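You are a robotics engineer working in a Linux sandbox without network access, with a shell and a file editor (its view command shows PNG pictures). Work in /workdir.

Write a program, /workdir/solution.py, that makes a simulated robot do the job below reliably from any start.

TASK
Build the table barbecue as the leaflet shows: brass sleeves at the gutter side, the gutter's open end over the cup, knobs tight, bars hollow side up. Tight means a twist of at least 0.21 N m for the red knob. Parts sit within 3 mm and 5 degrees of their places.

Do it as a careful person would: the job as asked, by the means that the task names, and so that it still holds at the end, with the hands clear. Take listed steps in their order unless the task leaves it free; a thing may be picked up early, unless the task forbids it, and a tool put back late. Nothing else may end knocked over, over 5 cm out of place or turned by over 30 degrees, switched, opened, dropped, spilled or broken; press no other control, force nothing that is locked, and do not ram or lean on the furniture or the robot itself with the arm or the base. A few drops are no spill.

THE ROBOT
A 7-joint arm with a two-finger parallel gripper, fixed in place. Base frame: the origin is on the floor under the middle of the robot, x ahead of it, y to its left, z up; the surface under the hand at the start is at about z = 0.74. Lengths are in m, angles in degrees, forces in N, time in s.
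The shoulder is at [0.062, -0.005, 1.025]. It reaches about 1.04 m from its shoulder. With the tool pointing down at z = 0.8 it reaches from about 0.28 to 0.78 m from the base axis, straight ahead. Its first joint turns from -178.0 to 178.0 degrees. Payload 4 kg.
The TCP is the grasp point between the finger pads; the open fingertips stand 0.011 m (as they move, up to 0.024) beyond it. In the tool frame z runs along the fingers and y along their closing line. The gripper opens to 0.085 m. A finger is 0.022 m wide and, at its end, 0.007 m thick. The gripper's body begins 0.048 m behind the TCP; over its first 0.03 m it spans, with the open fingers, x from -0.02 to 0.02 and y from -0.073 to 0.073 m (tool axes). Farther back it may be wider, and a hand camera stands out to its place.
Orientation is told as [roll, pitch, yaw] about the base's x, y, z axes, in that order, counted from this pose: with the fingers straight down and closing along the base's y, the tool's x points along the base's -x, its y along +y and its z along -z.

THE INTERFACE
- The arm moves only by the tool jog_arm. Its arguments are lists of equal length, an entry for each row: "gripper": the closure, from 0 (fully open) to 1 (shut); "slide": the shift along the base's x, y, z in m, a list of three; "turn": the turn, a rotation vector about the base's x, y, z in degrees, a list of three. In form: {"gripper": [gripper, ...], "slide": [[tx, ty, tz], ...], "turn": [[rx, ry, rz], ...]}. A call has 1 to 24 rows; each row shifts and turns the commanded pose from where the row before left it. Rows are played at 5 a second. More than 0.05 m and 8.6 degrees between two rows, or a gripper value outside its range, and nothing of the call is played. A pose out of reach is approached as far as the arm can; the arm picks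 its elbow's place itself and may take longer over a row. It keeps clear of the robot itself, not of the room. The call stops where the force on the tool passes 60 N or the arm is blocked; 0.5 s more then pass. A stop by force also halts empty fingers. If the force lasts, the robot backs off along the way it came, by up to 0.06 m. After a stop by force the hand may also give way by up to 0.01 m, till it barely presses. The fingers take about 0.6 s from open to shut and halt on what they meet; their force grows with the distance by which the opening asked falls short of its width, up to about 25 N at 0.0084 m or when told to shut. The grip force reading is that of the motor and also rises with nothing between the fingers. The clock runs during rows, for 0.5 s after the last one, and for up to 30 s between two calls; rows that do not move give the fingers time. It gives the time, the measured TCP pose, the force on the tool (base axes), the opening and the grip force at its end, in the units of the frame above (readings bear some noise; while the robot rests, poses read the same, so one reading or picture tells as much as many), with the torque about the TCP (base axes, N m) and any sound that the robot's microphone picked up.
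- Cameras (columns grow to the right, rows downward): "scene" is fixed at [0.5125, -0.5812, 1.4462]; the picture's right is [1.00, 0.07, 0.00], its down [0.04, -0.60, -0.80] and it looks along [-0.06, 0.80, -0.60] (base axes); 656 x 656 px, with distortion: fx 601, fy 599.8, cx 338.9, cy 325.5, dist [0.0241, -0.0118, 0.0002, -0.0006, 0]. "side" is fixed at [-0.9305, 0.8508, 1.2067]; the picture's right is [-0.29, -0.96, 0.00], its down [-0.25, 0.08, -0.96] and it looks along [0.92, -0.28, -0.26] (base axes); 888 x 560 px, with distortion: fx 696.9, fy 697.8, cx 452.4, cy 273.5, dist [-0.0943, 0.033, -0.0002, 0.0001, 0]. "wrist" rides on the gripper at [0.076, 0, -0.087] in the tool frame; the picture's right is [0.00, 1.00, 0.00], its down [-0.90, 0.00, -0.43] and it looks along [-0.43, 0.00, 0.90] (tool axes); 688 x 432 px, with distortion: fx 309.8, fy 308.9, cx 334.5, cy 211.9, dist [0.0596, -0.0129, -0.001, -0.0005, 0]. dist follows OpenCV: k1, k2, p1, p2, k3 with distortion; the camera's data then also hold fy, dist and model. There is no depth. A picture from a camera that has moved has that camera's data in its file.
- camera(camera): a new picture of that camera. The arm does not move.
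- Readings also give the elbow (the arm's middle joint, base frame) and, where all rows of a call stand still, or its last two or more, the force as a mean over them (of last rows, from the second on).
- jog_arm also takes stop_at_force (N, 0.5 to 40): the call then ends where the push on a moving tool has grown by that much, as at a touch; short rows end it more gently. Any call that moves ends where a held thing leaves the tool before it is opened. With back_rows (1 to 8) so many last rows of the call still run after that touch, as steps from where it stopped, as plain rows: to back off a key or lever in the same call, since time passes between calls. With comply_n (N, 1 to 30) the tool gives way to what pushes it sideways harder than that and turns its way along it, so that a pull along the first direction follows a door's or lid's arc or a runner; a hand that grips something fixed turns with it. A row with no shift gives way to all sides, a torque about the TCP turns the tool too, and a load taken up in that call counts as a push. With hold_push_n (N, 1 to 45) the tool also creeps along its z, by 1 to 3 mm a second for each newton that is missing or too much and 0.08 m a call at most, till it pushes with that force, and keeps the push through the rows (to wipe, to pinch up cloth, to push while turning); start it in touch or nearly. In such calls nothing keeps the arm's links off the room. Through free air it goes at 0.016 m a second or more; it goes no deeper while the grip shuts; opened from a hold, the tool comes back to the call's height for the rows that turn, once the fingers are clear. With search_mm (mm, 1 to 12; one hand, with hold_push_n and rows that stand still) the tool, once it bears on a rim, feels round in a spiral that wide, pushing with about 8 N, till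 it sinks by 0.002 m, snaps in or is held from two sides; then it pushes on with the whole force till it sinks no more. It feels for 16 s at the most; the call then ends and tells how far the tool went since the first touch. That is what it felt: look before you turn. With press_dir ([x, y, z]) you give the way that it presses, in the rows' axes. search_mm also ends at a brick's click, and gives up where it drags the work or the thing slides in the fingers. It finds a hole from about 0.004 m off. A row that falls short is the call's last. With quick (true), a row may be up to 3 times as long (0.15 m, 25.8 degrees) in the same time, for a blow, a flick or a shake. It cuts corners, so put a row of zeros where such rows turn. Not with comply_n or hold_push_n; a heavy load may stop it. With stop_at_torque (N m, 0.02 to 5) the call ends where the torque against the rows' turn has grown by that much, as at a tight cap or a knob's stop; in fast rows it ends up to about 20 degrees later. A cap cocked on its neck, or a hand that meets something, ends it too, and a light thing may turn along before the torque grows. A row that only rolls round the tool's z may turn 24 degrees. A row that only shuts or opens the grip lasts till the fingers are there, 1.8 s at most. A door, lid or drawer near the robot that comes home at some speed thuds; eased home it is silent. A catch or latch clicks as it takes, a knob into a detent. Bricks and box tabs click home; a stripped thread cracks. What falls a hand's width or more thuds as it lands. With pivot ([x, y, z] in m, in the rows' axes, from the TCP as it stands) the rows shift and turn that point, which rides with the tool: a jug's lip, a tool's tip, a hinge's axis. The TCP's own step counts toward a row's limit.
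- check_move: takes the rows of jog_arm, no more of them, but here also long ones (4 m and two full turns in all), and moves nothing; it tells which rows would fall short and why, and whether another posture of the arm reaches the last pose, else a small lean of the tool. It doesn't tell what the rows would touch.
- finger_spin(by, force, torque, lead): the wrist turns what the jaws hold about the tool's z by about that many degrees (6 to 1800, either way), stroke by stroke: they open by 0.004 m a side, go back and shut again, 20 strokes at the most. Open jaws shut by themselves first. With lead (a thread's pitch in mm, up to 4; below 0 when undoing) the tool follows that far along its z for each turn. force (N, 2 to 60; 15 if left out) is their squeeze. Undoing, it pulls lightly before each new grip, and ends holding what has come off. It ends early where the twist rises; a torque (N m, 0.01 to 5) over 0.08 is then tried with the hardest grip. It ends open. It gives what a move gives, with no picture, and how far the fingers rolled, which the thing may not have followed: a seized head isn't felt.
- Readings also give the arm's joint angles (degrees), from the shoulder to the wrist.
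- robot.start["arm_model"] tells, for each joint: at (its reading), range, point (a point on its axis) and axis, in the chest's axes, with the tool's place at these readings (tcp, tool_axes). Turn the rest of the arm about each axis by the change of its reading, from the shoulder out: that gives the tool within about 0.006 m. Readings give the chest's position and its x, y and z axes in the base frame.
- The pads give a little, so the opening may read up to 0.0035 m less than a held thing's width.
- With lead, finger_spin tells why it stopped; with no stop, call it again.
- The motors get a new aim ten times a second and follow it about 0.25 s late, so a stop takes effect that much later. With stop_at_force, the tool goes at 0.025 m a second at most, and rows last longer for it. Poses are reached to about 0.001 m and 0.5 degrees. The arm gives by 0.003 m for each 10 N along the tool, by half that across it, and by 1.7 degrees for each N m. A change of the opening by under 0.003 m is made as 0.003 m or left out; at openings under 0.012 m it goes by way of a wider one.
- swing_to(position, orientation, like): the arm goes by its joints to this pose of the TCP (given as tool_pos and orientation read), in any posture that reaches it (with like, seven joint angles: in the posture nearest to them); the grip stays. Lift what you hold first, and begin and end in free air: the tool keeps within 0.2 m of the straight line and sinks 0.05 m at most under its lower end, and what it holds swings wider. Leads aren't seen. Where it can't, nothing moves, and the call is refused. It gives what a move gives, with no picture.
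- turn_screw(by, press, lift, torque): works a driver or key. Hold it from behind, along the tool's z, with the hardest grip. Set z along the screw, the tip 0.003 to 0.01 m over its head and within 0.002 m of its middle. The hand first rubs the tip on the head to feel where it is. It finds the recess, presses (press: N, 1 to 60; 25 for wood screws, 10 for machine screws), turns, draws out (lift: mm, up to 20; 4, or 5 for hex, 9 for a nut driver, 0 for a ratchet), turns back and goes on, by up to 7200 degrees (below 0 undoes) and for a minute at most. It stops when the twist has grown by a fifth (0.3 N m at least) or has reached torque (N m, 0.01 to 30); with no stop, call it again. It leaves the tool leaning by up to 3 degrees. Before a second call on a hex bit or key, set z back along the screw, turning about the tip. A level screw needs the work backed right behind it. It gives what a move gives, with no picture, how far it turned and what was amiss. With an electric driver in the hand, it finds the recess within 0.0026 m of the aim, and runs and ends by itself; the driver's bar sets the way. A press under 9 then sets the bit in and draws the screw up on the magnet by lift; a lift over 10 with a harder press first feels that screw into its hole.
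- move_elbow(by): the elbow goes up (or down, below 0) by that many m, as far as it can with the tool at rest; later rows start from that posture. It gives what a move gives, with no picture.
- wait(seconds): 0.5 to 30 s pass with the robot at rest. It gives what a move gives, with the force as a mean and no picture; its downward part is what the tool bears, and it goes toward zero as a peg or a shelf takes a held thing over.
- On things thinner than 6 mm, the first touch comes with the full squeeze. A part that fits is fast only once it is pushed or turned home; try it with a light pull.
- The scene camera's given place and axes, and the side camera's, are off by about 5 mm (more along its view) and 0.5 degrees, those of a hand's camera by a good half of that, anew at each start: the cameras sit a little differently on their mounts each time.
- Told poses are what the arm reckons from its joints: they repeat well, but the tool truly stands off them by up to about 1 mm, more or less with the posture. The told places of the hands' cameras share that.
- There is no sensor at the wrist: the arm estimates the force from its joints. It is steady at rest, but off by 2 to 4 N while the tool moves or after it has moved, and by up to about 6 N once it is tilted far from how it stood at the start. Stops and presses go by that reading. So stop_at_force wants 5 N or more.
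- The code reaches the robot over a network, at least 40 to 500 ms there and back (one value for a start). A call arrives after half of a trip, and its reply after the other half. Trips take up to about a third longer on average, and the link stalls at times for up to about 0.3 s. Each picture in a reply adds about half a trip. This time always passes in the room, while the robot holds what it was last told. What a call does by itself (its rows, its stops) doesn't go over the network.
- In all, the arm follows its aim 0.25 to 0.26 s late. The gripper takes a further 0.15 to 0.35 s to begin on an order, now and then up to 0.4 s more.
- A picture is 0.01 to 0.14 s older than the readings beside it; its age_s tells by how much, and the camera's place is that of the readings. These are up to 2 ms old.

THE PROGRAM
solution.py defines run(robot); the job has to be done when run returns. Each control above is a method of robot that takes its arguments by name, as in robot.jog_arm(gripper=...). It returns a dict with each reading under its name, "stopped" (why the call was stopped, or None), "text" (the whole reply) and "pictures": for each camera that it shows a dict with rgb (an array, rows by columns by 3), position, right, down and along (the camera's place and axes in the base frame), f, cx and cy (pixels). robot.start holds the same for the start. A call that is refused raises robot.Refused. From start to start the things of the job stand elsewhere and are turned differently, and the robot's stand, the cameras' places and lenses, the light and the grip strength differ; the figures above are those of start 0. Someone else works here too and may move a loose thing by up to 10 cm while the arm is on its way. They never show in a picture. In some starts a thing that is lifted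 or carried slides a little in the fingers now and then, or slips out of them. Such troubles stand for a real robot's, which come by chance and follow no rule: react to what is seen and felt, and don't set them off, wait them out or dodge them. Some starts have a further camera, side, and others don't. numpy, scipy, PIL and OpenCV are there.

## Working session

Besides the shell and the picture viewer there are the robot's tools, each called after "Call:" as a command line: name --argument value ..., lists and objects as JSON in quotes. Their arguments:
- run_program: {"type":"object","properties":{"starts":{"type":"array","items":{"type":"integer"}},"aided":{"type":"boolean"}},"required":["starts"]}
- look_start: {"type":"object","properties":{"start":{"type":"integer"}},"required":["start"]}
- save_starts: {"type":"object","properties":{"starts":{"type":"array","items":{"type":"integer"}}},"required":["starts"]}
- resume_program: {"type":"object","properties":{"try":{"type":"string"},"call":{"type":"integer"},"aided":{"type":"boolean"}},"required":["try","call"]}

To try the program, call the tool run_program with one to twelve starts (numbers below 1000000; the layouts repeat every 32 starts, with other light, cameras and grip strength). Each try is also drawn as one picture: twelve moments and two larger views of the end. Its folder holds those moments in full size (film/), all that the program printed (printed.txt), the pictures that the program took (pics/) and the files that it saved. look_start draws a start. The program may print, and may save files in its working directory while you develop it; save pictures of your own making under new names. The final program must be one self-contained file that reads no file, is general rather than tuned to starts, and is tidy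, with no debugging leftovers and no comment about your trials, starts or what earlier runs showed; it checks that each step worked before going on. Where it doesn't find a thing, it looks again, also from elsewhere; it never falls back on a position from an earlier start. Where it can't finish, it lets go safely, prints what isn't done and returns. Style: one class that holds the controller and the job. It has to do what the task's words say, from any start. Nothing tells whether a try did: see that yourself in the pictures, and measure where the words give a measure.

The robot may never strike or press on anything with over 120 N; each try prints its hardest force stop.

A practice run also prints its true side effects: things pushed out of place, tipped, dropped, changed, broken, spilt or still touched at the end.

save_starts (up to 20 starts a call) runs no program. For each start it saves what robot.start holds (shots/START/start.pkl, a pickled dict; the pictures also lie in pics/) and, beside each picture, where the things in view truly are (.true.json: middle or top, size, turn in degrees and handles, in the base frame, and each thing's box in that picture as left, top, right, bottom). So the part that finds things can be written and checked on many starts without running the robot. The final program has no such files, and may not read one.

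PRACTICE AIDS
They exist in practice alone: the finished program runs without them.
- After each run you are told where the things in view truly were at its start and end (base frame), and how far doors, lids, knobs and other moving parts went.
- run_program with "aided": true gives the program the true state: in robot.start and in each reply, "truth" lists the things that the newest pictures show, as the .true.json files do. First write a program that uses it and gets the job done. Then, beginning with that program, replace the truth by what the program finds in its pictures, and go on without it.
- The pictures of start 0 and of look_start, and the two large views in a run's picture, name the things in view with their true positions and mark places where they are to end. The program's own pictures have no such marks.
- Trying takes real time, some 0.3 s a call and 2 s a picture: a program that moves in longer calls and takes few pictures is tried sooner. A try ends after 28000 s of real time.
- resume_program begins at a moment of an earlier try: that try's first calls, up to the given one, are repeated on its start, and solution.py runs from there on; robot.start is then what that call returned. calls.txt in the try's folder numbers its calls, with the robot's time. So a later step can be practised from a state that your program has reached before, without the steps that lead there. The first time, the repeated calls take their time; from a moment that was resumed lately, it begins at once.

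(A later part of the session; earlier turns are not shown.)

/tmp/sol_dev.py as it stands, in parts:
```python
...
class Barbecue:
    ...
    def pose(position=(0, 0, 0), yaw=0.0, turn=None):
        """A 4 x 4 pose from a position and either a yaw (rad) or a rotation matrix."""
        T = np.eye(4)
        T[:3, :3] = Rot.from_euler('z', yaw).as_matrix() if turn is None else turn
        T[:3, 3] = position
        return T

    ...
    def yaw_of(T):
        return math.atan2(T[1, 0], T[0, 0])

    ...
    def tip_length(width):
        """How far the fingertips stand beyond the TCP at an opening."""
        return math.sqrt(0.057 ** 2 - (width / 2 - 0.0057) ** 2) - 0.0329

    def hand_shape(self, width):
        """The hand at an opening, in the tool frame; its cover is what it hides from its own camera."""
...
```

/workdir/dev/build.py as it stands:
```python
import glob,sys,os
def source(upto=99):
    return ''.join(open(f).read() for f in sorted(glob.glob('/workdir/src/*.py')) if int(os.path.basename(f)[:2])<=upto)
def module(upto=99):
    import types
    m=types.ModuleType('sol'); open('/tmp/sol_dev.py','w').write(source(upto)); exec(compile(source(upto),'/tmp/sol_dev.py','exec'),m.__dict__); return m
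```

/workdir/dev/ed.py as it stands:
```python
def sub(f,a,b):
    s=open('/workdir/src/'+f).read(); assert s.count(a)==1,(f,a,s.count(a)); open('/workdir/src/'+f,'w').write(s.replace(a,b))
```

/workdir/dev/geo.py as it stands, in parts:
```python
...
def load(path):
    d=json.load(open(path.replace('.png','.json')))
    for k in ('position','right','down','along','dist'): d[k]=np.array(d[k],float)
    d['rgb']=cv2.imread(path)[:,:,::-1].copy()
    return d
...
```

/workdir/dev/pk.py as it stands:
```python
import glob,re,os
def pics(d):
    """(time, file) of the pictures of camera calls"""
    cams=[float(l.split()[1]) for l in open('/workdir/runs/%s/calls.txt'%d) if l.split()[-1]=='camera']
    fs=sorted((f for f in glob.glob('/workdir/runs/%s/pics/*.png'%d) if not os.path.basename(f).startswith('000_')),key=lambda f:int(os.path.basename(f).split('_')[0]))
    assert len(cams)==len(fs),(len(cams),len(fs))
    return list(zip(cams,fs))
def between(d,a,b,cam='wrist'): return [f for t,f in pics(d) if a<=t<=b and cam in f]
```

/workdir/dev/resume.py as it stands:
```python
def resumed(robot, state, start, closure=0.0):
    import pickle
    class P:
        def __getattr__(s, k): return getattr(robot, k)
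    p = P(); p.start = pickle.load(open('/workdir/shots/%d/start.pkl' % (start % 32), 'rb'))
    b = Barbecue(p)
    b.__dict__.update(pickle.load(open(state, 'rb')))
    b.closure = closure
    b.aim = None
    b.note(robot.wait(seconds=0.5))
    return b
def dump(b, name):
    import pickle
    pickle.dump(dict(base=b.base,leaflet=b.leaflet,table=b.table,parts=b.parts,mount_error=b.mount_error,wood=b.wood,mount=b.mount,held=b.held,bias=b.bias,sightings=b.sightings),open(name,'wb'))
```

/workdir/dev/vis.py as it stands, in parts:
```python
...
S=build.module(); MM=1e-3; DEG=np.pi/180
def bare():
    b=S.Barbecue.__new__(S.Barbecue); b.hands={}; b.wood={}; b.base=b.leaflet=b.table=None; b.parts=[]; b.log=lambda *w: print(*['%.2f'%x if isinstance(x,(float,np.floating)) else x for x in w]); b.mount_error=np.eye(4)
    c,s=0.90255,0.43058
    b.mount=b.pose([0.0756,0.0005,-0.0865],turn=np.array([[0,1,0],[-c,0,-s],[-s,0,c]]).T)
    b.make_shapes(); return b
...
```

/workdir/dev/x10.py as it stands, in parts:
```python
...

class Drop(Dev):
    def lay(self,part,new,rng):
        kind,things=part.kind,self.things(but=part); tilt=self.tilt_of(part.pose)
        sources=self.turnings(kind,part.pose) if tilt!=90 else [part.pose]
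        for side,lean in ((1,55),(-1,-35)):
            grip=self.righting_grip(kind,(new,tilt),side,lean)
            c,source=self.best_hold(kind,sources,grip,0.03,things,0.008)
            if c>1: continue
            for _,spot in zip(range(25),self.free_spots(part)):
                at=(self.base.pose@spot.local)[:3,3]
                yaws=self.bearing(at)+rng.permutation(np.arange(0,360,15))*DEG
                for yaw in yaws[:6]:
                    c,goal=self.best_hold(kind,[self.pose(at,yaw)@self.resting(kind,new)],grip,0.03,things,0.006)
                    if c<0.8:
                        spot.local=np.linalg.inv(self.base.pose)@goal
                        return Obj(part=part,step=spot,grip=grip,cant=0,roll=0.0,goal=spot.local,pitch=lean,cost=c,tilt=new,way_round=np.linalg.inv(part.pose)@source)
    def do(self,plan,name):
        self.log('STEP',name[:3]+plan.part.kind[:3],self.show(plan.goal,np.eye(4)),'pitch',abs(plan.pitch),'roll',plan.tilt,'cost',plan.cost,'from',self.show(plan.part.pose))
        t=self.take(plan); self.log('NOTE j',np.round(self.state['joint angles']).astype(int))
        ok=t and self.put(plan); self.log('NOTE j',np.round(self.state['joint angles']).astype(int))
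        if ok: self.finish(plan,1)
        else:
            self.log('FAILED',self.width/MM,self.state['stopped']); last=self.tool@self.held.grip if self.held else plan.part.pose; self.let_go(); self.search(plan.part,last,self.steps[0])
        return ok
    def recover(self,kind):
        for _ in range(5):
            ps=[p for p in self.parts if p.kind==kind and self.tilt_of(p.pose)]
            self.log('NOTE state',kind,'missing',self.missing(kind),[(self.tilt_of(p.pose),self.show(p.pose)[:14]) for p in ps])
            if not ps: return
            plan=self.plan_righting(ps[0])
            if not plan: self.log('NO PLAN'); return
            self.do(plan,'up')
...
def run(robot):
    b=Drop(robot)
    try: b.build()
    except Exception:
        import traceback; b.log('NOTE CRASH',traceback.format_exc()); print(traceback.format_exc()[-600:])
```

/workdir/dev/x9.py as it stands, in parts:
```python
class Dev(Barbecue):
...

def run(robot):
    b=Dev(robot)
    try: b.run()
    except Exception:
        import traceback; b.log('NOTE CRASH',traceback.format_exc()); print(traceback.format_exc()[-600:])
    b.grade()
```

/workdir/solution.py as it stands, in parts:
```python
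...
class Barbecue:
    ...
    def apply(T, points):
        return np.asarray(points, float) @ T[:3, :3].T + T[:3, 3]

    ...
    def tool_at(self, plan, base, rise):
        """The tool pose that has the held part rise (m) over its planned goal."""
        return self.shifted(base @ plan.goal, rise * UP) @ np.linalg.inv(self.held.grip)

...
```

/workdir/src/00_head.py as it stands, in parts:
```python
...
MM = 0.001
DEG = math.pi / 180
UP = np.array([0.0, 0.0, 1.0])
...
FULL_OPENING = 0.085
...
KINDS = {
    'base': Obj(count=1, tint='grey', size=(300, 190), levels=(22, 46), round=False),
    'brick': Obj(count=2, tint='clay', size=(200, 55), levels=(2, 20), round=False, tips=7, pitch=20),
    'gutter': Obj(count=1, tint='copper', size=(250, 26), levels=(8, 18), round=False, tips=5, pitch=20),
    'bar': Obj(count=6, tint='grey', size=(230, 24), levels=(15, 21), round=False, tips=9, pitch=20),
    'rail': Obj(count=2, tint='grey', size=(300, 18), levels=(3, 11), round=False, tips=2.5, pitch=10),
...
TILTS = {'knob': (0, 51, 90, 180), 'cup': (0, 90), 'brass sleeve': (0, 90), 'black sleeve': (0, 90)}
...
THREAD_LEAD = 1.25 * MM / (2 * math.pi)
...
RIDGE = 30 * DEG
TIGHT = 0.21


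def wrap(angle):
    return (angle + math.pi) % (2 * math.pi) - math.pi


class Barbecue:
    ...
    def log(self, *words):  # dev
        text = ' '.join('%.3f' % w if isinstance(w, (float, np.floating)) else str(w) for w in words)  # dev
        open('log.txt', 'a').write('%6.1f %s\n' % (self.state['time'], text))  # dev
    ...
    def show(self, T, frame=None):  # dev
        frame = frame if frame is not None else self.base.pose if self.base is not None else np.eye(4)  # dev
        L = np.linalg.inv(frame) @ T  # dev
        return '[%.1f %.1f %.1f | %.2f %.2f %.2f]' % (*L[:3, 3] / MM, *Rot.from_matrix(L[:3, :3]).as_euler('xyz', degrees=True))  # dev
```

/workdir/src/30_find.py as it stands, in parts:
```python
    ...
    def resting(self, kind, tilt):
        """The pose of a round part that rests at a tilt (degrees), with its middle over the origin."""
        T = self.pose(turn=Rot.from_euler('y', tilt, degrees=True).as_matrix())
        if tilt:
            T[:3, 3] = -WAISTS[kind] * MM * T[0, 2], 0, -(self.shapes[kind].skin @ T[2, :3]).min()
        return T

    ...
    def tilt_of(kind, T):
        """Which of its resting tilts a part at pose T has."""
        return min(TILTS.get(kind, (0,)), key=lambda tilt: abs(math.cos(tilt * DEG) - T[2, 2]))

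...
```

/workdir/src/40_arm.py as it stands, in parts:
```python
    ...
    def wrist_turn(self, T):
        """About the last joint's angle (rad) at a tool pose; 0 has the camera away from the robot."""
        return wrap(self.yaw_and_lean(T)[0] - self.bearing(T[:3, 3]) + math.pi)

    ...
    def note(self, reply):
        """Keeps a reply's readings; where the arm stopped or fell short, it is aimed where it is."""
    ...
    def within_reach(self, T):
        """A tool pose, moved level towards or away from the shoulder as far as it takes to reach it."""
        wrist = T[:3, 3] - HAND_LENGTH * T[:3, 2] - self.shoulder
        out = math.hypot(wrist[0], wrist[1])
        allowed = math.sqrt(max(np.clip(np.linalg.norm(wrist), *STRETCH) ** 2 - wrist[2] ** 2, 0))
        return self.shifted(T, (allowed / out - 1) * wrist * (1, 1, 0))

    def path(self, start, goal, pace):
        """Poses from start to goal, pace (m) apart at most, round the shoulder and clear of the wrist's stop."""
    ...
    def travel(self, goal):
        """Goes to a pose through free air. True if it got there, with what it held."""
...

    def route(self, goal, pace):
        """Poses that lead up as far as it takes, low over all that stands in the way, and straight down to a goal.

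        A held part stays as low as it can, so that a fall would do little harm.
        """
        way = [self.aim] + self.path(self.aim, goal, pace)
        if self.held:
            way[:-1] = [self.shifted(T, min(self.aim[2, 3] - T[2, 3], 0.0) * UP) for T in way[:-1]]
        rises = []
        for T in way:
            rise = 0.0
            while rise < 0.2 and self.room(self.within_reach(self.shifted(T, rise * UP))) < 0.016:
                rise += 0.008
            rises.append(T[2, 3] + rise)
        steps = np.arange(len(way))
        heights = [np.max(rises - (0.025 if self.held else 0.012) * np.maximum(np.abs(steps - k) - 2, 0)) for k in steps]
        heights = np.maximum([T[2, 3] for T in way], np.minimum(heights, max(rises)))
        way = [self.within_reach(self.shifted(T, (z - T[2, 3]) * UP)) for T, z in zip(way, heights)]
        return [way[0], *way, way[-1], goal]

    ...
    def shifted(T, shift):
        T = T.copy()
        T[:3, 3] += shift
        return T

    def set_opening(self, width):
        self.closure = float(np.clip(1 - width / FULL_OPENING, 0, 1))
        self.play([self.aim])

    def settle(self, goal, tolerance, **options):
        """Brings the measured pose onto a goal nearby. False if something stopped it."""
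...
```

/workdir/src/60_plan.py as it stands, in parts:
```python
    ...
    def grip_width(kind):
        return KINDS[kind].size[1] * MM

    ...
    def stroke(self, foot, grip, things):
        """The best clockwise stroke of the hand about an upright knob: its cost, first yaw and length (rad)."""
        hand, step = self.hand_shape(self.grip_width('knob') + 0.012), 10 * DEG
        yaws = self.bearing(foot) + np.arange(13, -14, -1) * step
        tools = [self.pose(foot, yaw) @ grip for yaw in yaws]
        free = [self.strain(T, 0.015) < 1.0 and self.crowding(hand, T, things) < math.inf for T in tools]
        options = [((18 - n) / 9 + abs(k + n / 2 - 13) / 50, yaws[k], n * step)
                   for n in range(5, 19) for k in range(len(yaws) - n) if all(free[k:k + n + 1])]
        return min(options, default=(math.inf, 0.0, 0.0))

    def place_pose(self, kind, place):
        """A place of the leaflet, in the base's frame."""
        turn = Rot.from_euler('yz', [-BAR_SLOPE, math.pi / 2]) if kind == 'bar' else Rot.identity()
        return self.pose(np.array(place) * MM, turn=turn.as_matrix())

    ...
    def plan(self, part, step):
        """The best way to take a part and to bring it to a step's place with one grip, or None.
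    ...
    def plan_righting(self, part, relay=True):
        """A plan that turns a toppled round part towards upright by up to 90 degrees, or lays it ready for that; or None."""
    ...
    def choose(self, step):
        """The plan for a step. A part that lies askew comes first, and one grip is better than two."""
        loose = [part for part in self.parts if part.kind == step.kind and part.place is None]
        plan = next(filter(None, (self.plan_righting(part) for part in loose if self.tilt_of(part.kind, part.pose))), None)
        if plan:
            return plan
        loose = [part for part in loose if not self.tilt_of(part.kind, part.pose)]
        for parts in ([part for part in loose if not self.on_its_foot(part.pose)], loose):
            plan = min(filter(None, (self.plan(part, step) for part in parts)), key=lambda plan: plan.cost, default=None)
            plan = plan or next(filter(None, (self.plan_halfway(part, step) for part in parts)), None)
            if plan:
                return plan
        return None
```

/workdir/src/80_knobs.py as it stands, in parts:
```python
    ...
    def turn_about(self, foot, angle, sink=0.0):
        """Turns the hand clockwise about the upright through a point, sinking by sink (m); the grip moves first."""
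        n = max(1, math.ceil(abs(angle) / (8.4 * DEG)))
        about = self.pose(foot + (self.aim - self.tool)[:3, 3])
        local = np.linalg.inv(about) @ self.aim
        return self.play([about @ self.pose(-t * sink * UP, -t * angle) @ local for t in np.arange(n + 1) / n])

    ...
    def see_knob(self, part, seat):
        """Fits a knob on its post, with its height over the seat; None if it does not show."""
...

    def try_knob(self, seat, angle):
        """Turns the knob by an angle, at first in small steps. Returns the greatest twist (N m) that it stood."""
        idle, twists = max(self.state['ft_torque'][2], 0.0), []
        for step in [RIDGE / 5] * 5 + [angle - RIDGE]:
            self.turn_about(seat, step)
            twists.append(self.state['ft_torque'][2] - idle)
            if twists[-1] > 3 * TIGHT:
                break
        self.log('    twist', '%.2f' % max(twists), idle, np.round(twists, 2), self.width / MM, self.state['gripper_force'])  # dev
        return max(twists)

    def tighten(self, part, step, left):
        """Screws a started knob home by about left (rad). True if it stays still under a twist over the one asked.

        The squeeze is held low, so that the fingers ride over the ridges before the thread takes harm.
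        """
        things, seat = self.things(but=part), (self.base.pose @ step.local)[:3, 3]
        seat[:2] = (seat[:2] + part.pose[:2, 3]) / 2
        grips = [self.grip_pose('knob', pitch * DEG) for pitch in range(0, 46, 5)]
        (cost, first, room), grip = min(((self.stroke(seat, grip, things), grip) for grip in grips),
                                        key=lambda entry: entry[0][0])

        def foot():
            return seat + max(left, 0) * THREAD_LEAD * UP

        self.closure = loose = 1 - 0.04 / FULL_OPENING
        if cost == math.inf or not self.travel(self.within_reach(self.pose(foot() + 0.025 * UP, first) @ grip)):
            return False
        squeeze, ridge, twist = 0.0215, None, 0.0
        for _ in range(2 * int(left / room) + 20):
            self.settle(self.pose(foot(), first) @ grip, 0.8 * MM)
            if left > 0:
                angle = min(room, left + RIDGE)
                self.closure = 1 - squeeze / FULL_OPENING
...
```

```bash
cd /workdir && python - <<'E'
import sys; sys.path.insert(0,'dev')
from ed import sub
s=open('src/80_knobs.py').read()
a=s.index('    def try_knob'); b=s.index('    def tighten')
s=s[:a]+'''    def try_knob(self, seat, squeeze, ridges):
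        """Turns the fingers over so many of a knob's ridges and loads the next. Returns the twist and the grip force."""
        self.closure = 1 - squeeze / FULL_OPENING
        self.turn_about(seat, ridges * RIDGE)
        loaded = []
        for _ in range(3):
            self.turn_about(seat, 4 * DEG)
            loaded.append(self.state['ft_torque'][2])
        force = self.state['gripper_force']
        self.set_opening(KNOB_ROOM)
        self.log('    twist', '%.2f' % (max(loaded) - self.state['ft_torque'][2]), self.state['ft_torque'][2], np.round(loaded, 2), squeeze / MM, force)  # dev
        return max(loaded) - self.state['ft_torque'][2], force

'''+s[b:]
a=s.index('        self.closure = loose ='); 
s=s[:a]+'''        self.closure = 1 - KNOB_ROOM / FULL_OPENING
        if cost == math.inf or not self.travel(self.within_reach(self.pose(foot() + 0.025 * UP, first) @ grip)):
            return False
        squeeze, force, ridge, twists = 0.0215, KNOB_GRIP, None, []
        for _ in range(2 * int(left / room) + 24):
            self.settle(self.pose(foot(), first) @ grip, 0.8 * MM)
            if left > 0:
                angle = min(room, left + RIDGE)
                self.closure = 1 - squeeze / FULL_OPENING
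                stop = self.turn_about(foot(), angle, THREAD_LEAD * min(angle, left))
                self.log('    stroke %.0f w %.1f' % (angle / DEG, self.width / MM), self.show(self.tool @ np.linalg.inv(grip), self.pose(foot())), self.state['force'], self.state['ft_torque'], stop)  # dev
                left, force = left - angle, self.state['gripper_force']
            else:
                seen = self.see_knob(part, seat)
                if seen is None or seen.height > 0.007:
                    return False
                if seen.height > 0.003:
                    left, ridge = (seen.height - MM) / THREAD_LEAD, None
                    continue
                if ridge is None or abs(wrap((seen.ridge - ridge) * 12)) > 12 * 4 * DEG:
                    twists = []
                elif len(twists) > 1 and np.mean(twists) > 1.25 * TIGHT or len(twists) > 4:
                    return np.mean(twists) > TIGHT
                ridge, lost = seen.ridge, (first - seen.ridge) % RIDGE
                self.turn_about(seat, lost)
                squeeze = max(squeeze + 0.25 * MM * (force - KNOB_GRIP), 0.016)
                twist, force = self.try_knob(seat, squeeze, 2 if room - lost > 2.5 * RIDGE else 1)
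                twists.append(twist)
            self.closure = 1 - KNOB_ROOM / FULL_OPENING
            self.turn_about(foot(), wrap(self.yaw_of(self.tool @ np.linalg.inv(grip)) - first + room / 2) - room / 2)
        return False

'''
s=s.replace("The squeeze is held low, so that","The squeeze is kept moderate, so that").replace("hand, step = self.hand_shape(self.grip_width('knob') + 0.012)","XX")
open('src/80_knobs.py','w').write(s)
sub('00_head.py',"TIGHT = 0.21\n","TIGHT = 0.21\nKNOB_GRIP = 27\nKNOB_ROOM = 0.04\n")
sub('60_plan.py',"self.hand_shape(self.grip_width('knob') + 0.012)","self.hand_shape(KNOB_ROOM)")
E
tail -5 src/80_knobs.py | cat -A | cut -c1-60; sed -i 's/self.tilt_of(part.pose)/self.tilt_of(part.kind,part.pose)/g; s/self.tilt_of(p.pose)/self.tilt_of(p.kind,p.pose)/g' dev/x10.py; sed -i '1s/^/import warnings; warnings.simplefilter("ignore")\n/' dev/x9.py dev/x10.py
cat > /tmp/a.py <<'E'
import sys,time; sys.path.insert(0,'/workdir/dev')
from vis import *
import pk,pickle
b=bare()
st=pickle.load(open('runs/019_start70/state0.pkl','rb')); b.__dict__.update(st)
b.shoulder=np.array([0.062,-0.005,1.025]); b.state={'time':0}
rng=np.random.default_rng(1)
for p in [p for p in b.parts if S.KINDS[p.kind].round]*3:
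    home=p.pose; tilt=rng.choice(S.TILTS[p.kind][1:])
    p.pose=b.pose(home[:3,3],rng.uniform(0,6.28))@b.resting(p.kind,tilt)
    o='%s %d %s:'%(p.kind,tilt,b.show(home)[:14])
    for k in range(4):
        t=time.time(); pl=b.plan_righting(p)
        if not pl: o+=' NONE %.1fs'%(time.time()-t); break
        T0=p.pose@pl.way_round@pl.grip; T1=b.base.pose@pl.goal@pl.grip
        tip=(pl.grip@b.pose([0,0,b.tip_length(b.grip_width(p.kind))]))[:3,3]/MM
        o+=' ->%d lean%d c%.1f w%.0f/%.0f d%.0f tip(%.0f,%.0f)'%(pl.tilt,pl.pitch,pl.cost,b.wrist_turn(T0)/DEG,b.wrist_turn(T1)/DEG,np.linalg.norm((T1-T0)[:3,3])/MM,tip[0],tip[2])
        p.pose=b.base.pose@pl.goal
        if not b.tilt_of(p.kind,p.pose): break
    print(o); p.pose=home
E
python /tmp/a.py
```

```text
                twists.append(twist)$
            self.closure = 1 - KNOB_ROOM / FULL_OPENING$
            self.turn_about(foot(), wrap(self.yaw_of(self.to
        return False$
$
black sleeve 90 [54.6 -241.4 0: ->90 lean0 c0.9 w-49/-90 d256 tip(7,16) ->0 lean55 c0.4 w-89/62 d12 tip(1,12)
brass sleeve 90 [-154.2 -255.1: ->0 lean55 c0.3 w75/47 d37 tip(1,12)
brass sleeve 90 [-93.1 -235.3 : ->90 lean0 c0.9 w-24/-90 d368 tip(7,11) ->0 lean55 c0.3 w-88/62 d10 tip(1,12)
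knob 180 [7.9 -267.8 0.: ->90 lean55 c0.3 w63/92 d344 tip(2,12) ->90 lean0 c1.0 w90/-90 d25 tip(11,14) ->0 lean55 c0.4 w-89/61 d8 tip(4,12)
knob 180 [-123.4 -176.2: ->90 lean55 c0.4 w106/-92 d276 tip(2,12) ->0 lean55 c0.8 w-89/-77 d26 tip(4,12)
knob 51 [326.3 -15.8 0: ->0 lean-35 c0.2 w-55/-89 d72 tip(8,9)
black sleeve 90 [171.4 -246.2 : ->90 lean0 c0.9 w-14/-90 d203 tip(7,16) ->0 lean55 c0.4 w-89/62 d12 tip(1,12)
cup 90 [316.4 -87.6 0: ->90 lean0 c0.9 w-10/-90 d21 tip(15,17) ->0 lean55 c0.3 w-89/76 d4 tip(8,12)
knob 180 [123.5 -263.1 : ->90 lean55 c0.3 w79/92 d266 tip(2,12) ->90 lean0 c1.0 w90/-90 d25 tip(11,14) ->0 lean55 c0.4 w-89/61 d8 tip(4,12)
black sleeve 90 [54.6 -241.4 0: ->90 lean0 c0.9 w-39/-90 d256 tip(7,16) ->0 lean55 c0.4 w-89/62 d12 tip(1,12)
brass sleeve 90 [-154.2 -255.1: ->90 lean0 c0.9 w34/-105 d37 tip(7,11) ->0 lean55 c0.5 w-103/47 d10 tip(1,12)
brass sleeve 90 [-93.1 -235.3 : ->90 lean0 c1.0 w28/-90 d285 tip(7,11) ->0 lean55 c0.4 w88/-77 d7 tip(1,12)
knob 51 [7.9 -267.8 0.: ->0 lean-15 c0.2 w-81/-75 d319 tip(1,6)
knob 51 [-123.4 -176.2: ->0 lean55 c0.3 w-27/-46 d29 tip(13,12)
knob 90 [326.3 -15.8 0: ->90 lean0 c0.9 w51/-90 d84 tip(11,14) ->0 lean55 c0.3 w-89/61 d26 tip(4,12)
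black sleeve 90 [171.4 -246.2 : ->0 lean55 c0.9 w-116/62 d199 tip(1,12)
cup 90 [316.4 -87.6 0: ->0 lean55 c0.4 w-109/76 d19 tip(8,12)
knob 90 [123.5 -263.1 : ->0 lean55 c0.5 w59/61 d231 tip(4,12)
black sleeve 90 [54.6 -241.4 0: ->0 lean55 c0.4 w-57/62 d247 tip(1,12)
brass sleeve 90 [-154.2 -255.1: ->0 lean55 c0.4 w86/47 d39 tip(1,12)
brass sleeve 90 [-93.1 -235.3 : ->0 lean55 c0.3 w88/-77 d279 tip(1,12)
knob 51 [7.9 -267.8 0.: ->0 lean55 c0.6 w132/61 d295 tip(13,12)
knob 180 [-123.4 -176.2: ->90 lean55 c0.4 w113/-92 d277 tip(2,12) ->0 lean55 c0.8 w-89/-77 d26 tip(4,12)
knob 180 [326.3 -15.8 0: ->90 lean55 c0.4 w-92/92 d92 tip(2,12) ->90 lean0 c1.0 w90/-90 d25 tip(11,14) ->0 lean55 c0.4 w-89/61 d8 tip(4,12)
black sleeve 90 [171.4 -246.2 : ->90 lean0 c0.9 w-26/-90 d203 tip(7,16) ->0 lean55 c0.4 w-89/62 d12 tip(1,12)
cup 90 [316.4 -87.6 0: ->90 lean0 c0.9 w22/-90 d36 tip(15,17) ->0 lean55 c0.4 w-89/-76 d19 tip(8,12)
knob 51 [123.5 -263.1 : ->51 lean0 c1.6 w4/75 d236 tip(10,6) ->0 lean-25 c0.2 w76/-74 d5 tip(5,8)
```

```bash
cd /workdir && python - <<'E'
import sys; sys.path.insert(0,'dev')
from ed import sub
sub('40_arm.py','''        way = [self.aim] + self.path(self.aim, goal, pace)
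        if self.held:
''','''        small = self.held and KINDS[self.held.part.kind].round
        way = small and self.detour(goal, pace) or [self.aim] + self.path(self.aim, goal, pace)
        if self.held:
''')
sub('40_arm.py','''    def route(self, goal, pace):''','''    def detour(self, goal, pace):
        """Poses round the base to a goal over it, since a small part is lost if it falls into the tray; or None."""
        (x0, y0, _), (x1, y1, _) = self.apply(np.linalg.inv(self.base.pose), [self.aim[:3, 3], goal[:3, 3]])
        if abs(x1) > 0.17 or abs(y1) > 0.1 or (abs(x0) < 0.17 and abs(y0) < 0.13):
            return None
        side, front = math.copysign(0.21, x1), -0.18
        corners = [(-side, front)] * bool(x0 / side < 0 and y0 > -0.13) + [(side, front)] * bool(x0 / side < 0.85)
        line = self.apply(self.base.pose, [(x, y, 0) for x, y in [(x0, y0), *corners, (side, y1), (x1, y1)]])[:, :2]
        marks = np.r_[0, np.cumsum(np.linalg.norm(np.diff(line, axis=0), axis=1))]
        way = [self.aim.copy()] + self.path(self.aim, goal, pace * np.linalg.norm((goal - self.aim)[:3, 3]) / marks[-1])
        for T, mark in zip(way, np.linspace(0, marks[-1], len(way))):
            T[:2, 3] = [np.interp(mark, marks, values) for values in line.T]
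        return way

    def route(self, goal, pace):''')
sub('60_plan.py','''            plan = min(filter(None, (self.plan(part, step) for part in parts)), key=lambda plan: plan.cost, default=None)
''','''            plan = min(filter(None, (self.plan(part, step) for part in parts)), default=None,
                       key=lambda plan: plan.cost + 0.5 * np.linalg.norm((self.base.pose @ step.local - plan.part.pose)[:3, 3]))
''')
E
python - <<'E'
h=open('/workdir/dev/x9.py').read()
s=h.split('def run(robot)')[0]+'''
class Drop(Dev):
    todo=None
    def bring(self,plan):
        if self.todo is None:
            self.rng=rng=np.random.default_rng(int(abs(self.base.pose[0,3])*1e6))
            self.todo=set(rng.choice([3,5,6,7,8],1))|set(rng.choice([11,12,13,14],2,replace=False))|set(rng.choice([1,2,4,9,10,15,16,17,18,19,20],1))
        if not(plan.step.listed and plan.step.number in self.todo): return super().bring(plan)
        self.todo.discard(plan.step.number)
        goal=self.within_reach(self.tool_at(plan,self.base.pose,plan.step.entry+0.02)); poses=[]
        for g in self.route(goal,0.018): poses+=self.path(poses[-1] if poses else self.aim,g,0.03)
        k=min(int(self.rng.integers(1,13)),len(poses)-4); chain=[self.aim]+poses[:k+4]; st=list(zip(chain,chain[1:])); self.aim=chain[-1]
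        self.note(self.robot.jog_arm(gripper=[self.closure]*k+[self.closure-0.22]*(len(st)-k),slide=[(b[:3,3]-a[:3,3]).tolist() for a,b in st],turn=[Rot.from_matrix(b[:3,:3]@a[:3,:3].T).as_rotvec(degrees=True).tolist() for a,b in st]))
        self.closure-=0.22
        self.log('NOTE dropped',k,len(poses),self.show(chain[min(k+2,len(chain)-1)]@self.held.grip)[:20])
        return None

def run(robot)'''+h.split('def run(robot)')[1].replace('Dev(robot)','Drop(robot)')
open('/workdir/dev/x12.py','w').write(s)
E
cat > /tmp/a.py <<'E'
import sys,time; sys.path.insert(0,'/workdir/dev')
from vis import *
import pk,pickle
b=bare()
st=pickle.load(open('runs/019_start35/state9.pkl','rb')); b.__dict__.update(st)
b.shoulder=np.array([0.062,-0.005,1.025]); b.state={'time':0,'joint angles':[0]*7}
steps=[S.Obj(number=n,kind=k,local=b.place_pose(k,p),entry=e*MM,listed=True) for n,(k,p,e) in enumerate(S.STEPS,1)]
for step in steps[10:14]:
    b.held=None; pl=b.choose(step); p=pl.part; p.pose=p.pose@pl.way_round
    b.aim=b.tool=b.shifted(p.pose@pl.grip,0.02*S.UP); b.held=S.Obj(part=p,grip=np.linalg.inv(pl.grip)); b.width=0.027
    b.state['joint angles'][6]=b.wrist_turn(b.aim)/DEG
    t=time.time(); r=b.route(b.within_reach(b.tool_at(pl,b.base.pose,0.03)),0.018)
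    print('%.1fs'%(time.time()-t),' '.join('%d,%d,%d'%tuple((np.linalg.inv(b.base.pose)@T@b.held.grip)[:3,3]/MM) for T in r[::2]),[int(b.wrist_turn(T)/DEG) for T in r[::6]])
    p.pose=b.base.pose@step.local; p.place=step
E
python /tmp/a.py; python dev/mk.py dev/x12.py && python -m py_compile solution.py
```

```text
0.8s -103,-242,20 -119,-232,20 -149,-212,44 -179,-192,44 -209,-172,44 -211,-137,52 -212,-101,76 -212,-66,76 -213,-31,76 -214,4,68 -214,39,84 -215,74,108 -187,80,132 -152,80,132 -135,80,132 [-22, -15, 0, 18, 38]
0.3s 271,-9,20 261,5,28 240,36,44 219,66,91 190,81,124 153,80,127 135,80,128 [-5, 22, 50]
0.4s 44,-276,20 28,-269,20 -4,-257,20 -37,-244,20 -69,-232,20 -102,-219,20 -135,-207,28 -167,-195,44 -200,-182,44 -212,-156,44 -212,-122,44 -212,-87,83 -187,-79,116 -152,-79,118 -134,-79,118 [-2, 8, 23, 42, 72]
0.3s 109,-236,19 123,-227,19 152,-210,19 181,-193,19 209,-175,19 208,-142,24 208,-108,74 203,-79,107 169,-79,118 135,-80,118 135,-80,118 [3, 35, 65, 90]
```

```bash
cd /workdir && ls && wc -l src/*.py solution.py && cat dev/x12.py && cat dev/mk.py
```

```text
__pycache__
dev
pics
runs
shots
solution.py
src
src_v16
src_v18
src_v19
start0
v
    99 src/00_head.py
   132 src/10_shapes.py
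    60 src/15_models.py
   167 src/20_camera.py
   210 src/30_find.py
   233 src/40_arm.py
   175 src/50_survey.py
   192 src/60_plan.py
   202 src/70_handle.py
    85 src/80_knobs.py
   109 src/90_job.py
  1724 solution.py
  3388 total
import warnings; warnings.simplefilter("ignore")

class Dev(Barbecue):
    NAMES={'firebrick':'brick','fat cup':'cup','fat gutter':'gutter','notched rail':'rail','short brass sleeve':'brass sleeve','long black sleeve':'black sleeve','grill bar':'bar'}
    def truths(self):
        d={}
        for cam in ('scene','wrist'):
            for t in self.robot.camera(camera=cam).get('truth') or []:
                d[t['name'],tuple(t['centre'])]=t
        return list(d.values())
    def tell(self,kind):
        if 'truth' not in self.robot.start: return
        B=np.linalg.inv(self.base.pose)
        self.log('NOTE truth',[(self.apply(B,t['centre'])/MM).round().astype(int).tolist()+[t['tilt']] for t in self.truths() if self.NAMES.get(t['name'],'knob')==kind and not any(p.kind==kind and np.linalg.norm(p.pose[:2,3]-t['centre'][:2])<0.003 and not t['tilt']>6 for p in self.parts)])
    def after(self,step,done):
        k=step.number-1
        self.log('DONE',k,done,np.round(self.state['joint angles'])); dump(self,'state%d.pkl'%k)
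    def grade(self):
        if 'truth' not in self.robot.start or self.base is None: return
        import json
        T=self.truths(); json.dump(dict(truth=T,base=self.base.pose.tolist()),open('end.json','w'))


class Drop(Dev):
    todo=None
    def bring(self,plan):
        if self.todo is None:
            self.rng=rng=np.random.default_rng(int(abs(self.base.pose[0,3])*1e6))
            self.todo=set(rng.choice([3,5,6,7,8],1))|set(rng.choice([11,12,13,14],2,replace=False))|set(rng.choice([1,2,4,9,10,15,16,17,18,19,20],1))
        if not(plan.step.listed and plan.step.number in self.todo): return super().bring(plan)
        self.todo.discard(plan.step.number)
        goal=self.within_reach(self.tool_at(plan,self.base.pose,plan.step.entry+0.02)); poses=[]
        for g in self.route(goal,0.018): poses+=self.path(poses[-1] if poses else self.aim,g,0.03)
        k=min(int(self.rng.integers(1,13)),len(poses)-4); chain=[self.aim]+poses[:k+4]; st=list(zip(chain,chain[1:])); self.aim=chain[-1]
        self.note(self.robot.jog_arm(gripper=[self.closure]*k+[self.closure-0.22]*(len(st)-k),slide=[(b[:3,3]-a[:3,3]).tolist() for a,b in st],turn=[Rot.from_matrix(b[:3,:3]@a[:3,:3].T).as_rotvec(degrees=True).tolist() for a,b in st]))
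        self.closure-=0.22
        self.log('NOTE dropped',k,len(poses),self.show(chain[min(k+2,len(chain)-1)]@self.held.grip)[:20])
        return None

def run(robot):
    b=Drop(robot)
    try: b.run()
    except Exception:
        import traceback; b.log('NOTE CRASH',traceback.format_exc()); print(traceback.format_exc()[-600:])
    b.grade()
import sys; sys.path.insert(0,'/workdir/dev')
import build
open('/workdir/solution.py','w').write(build.source(98)+'\n'+open('/workdir/dev/resume.py').read()+open(sys.argv[1]).read())
```

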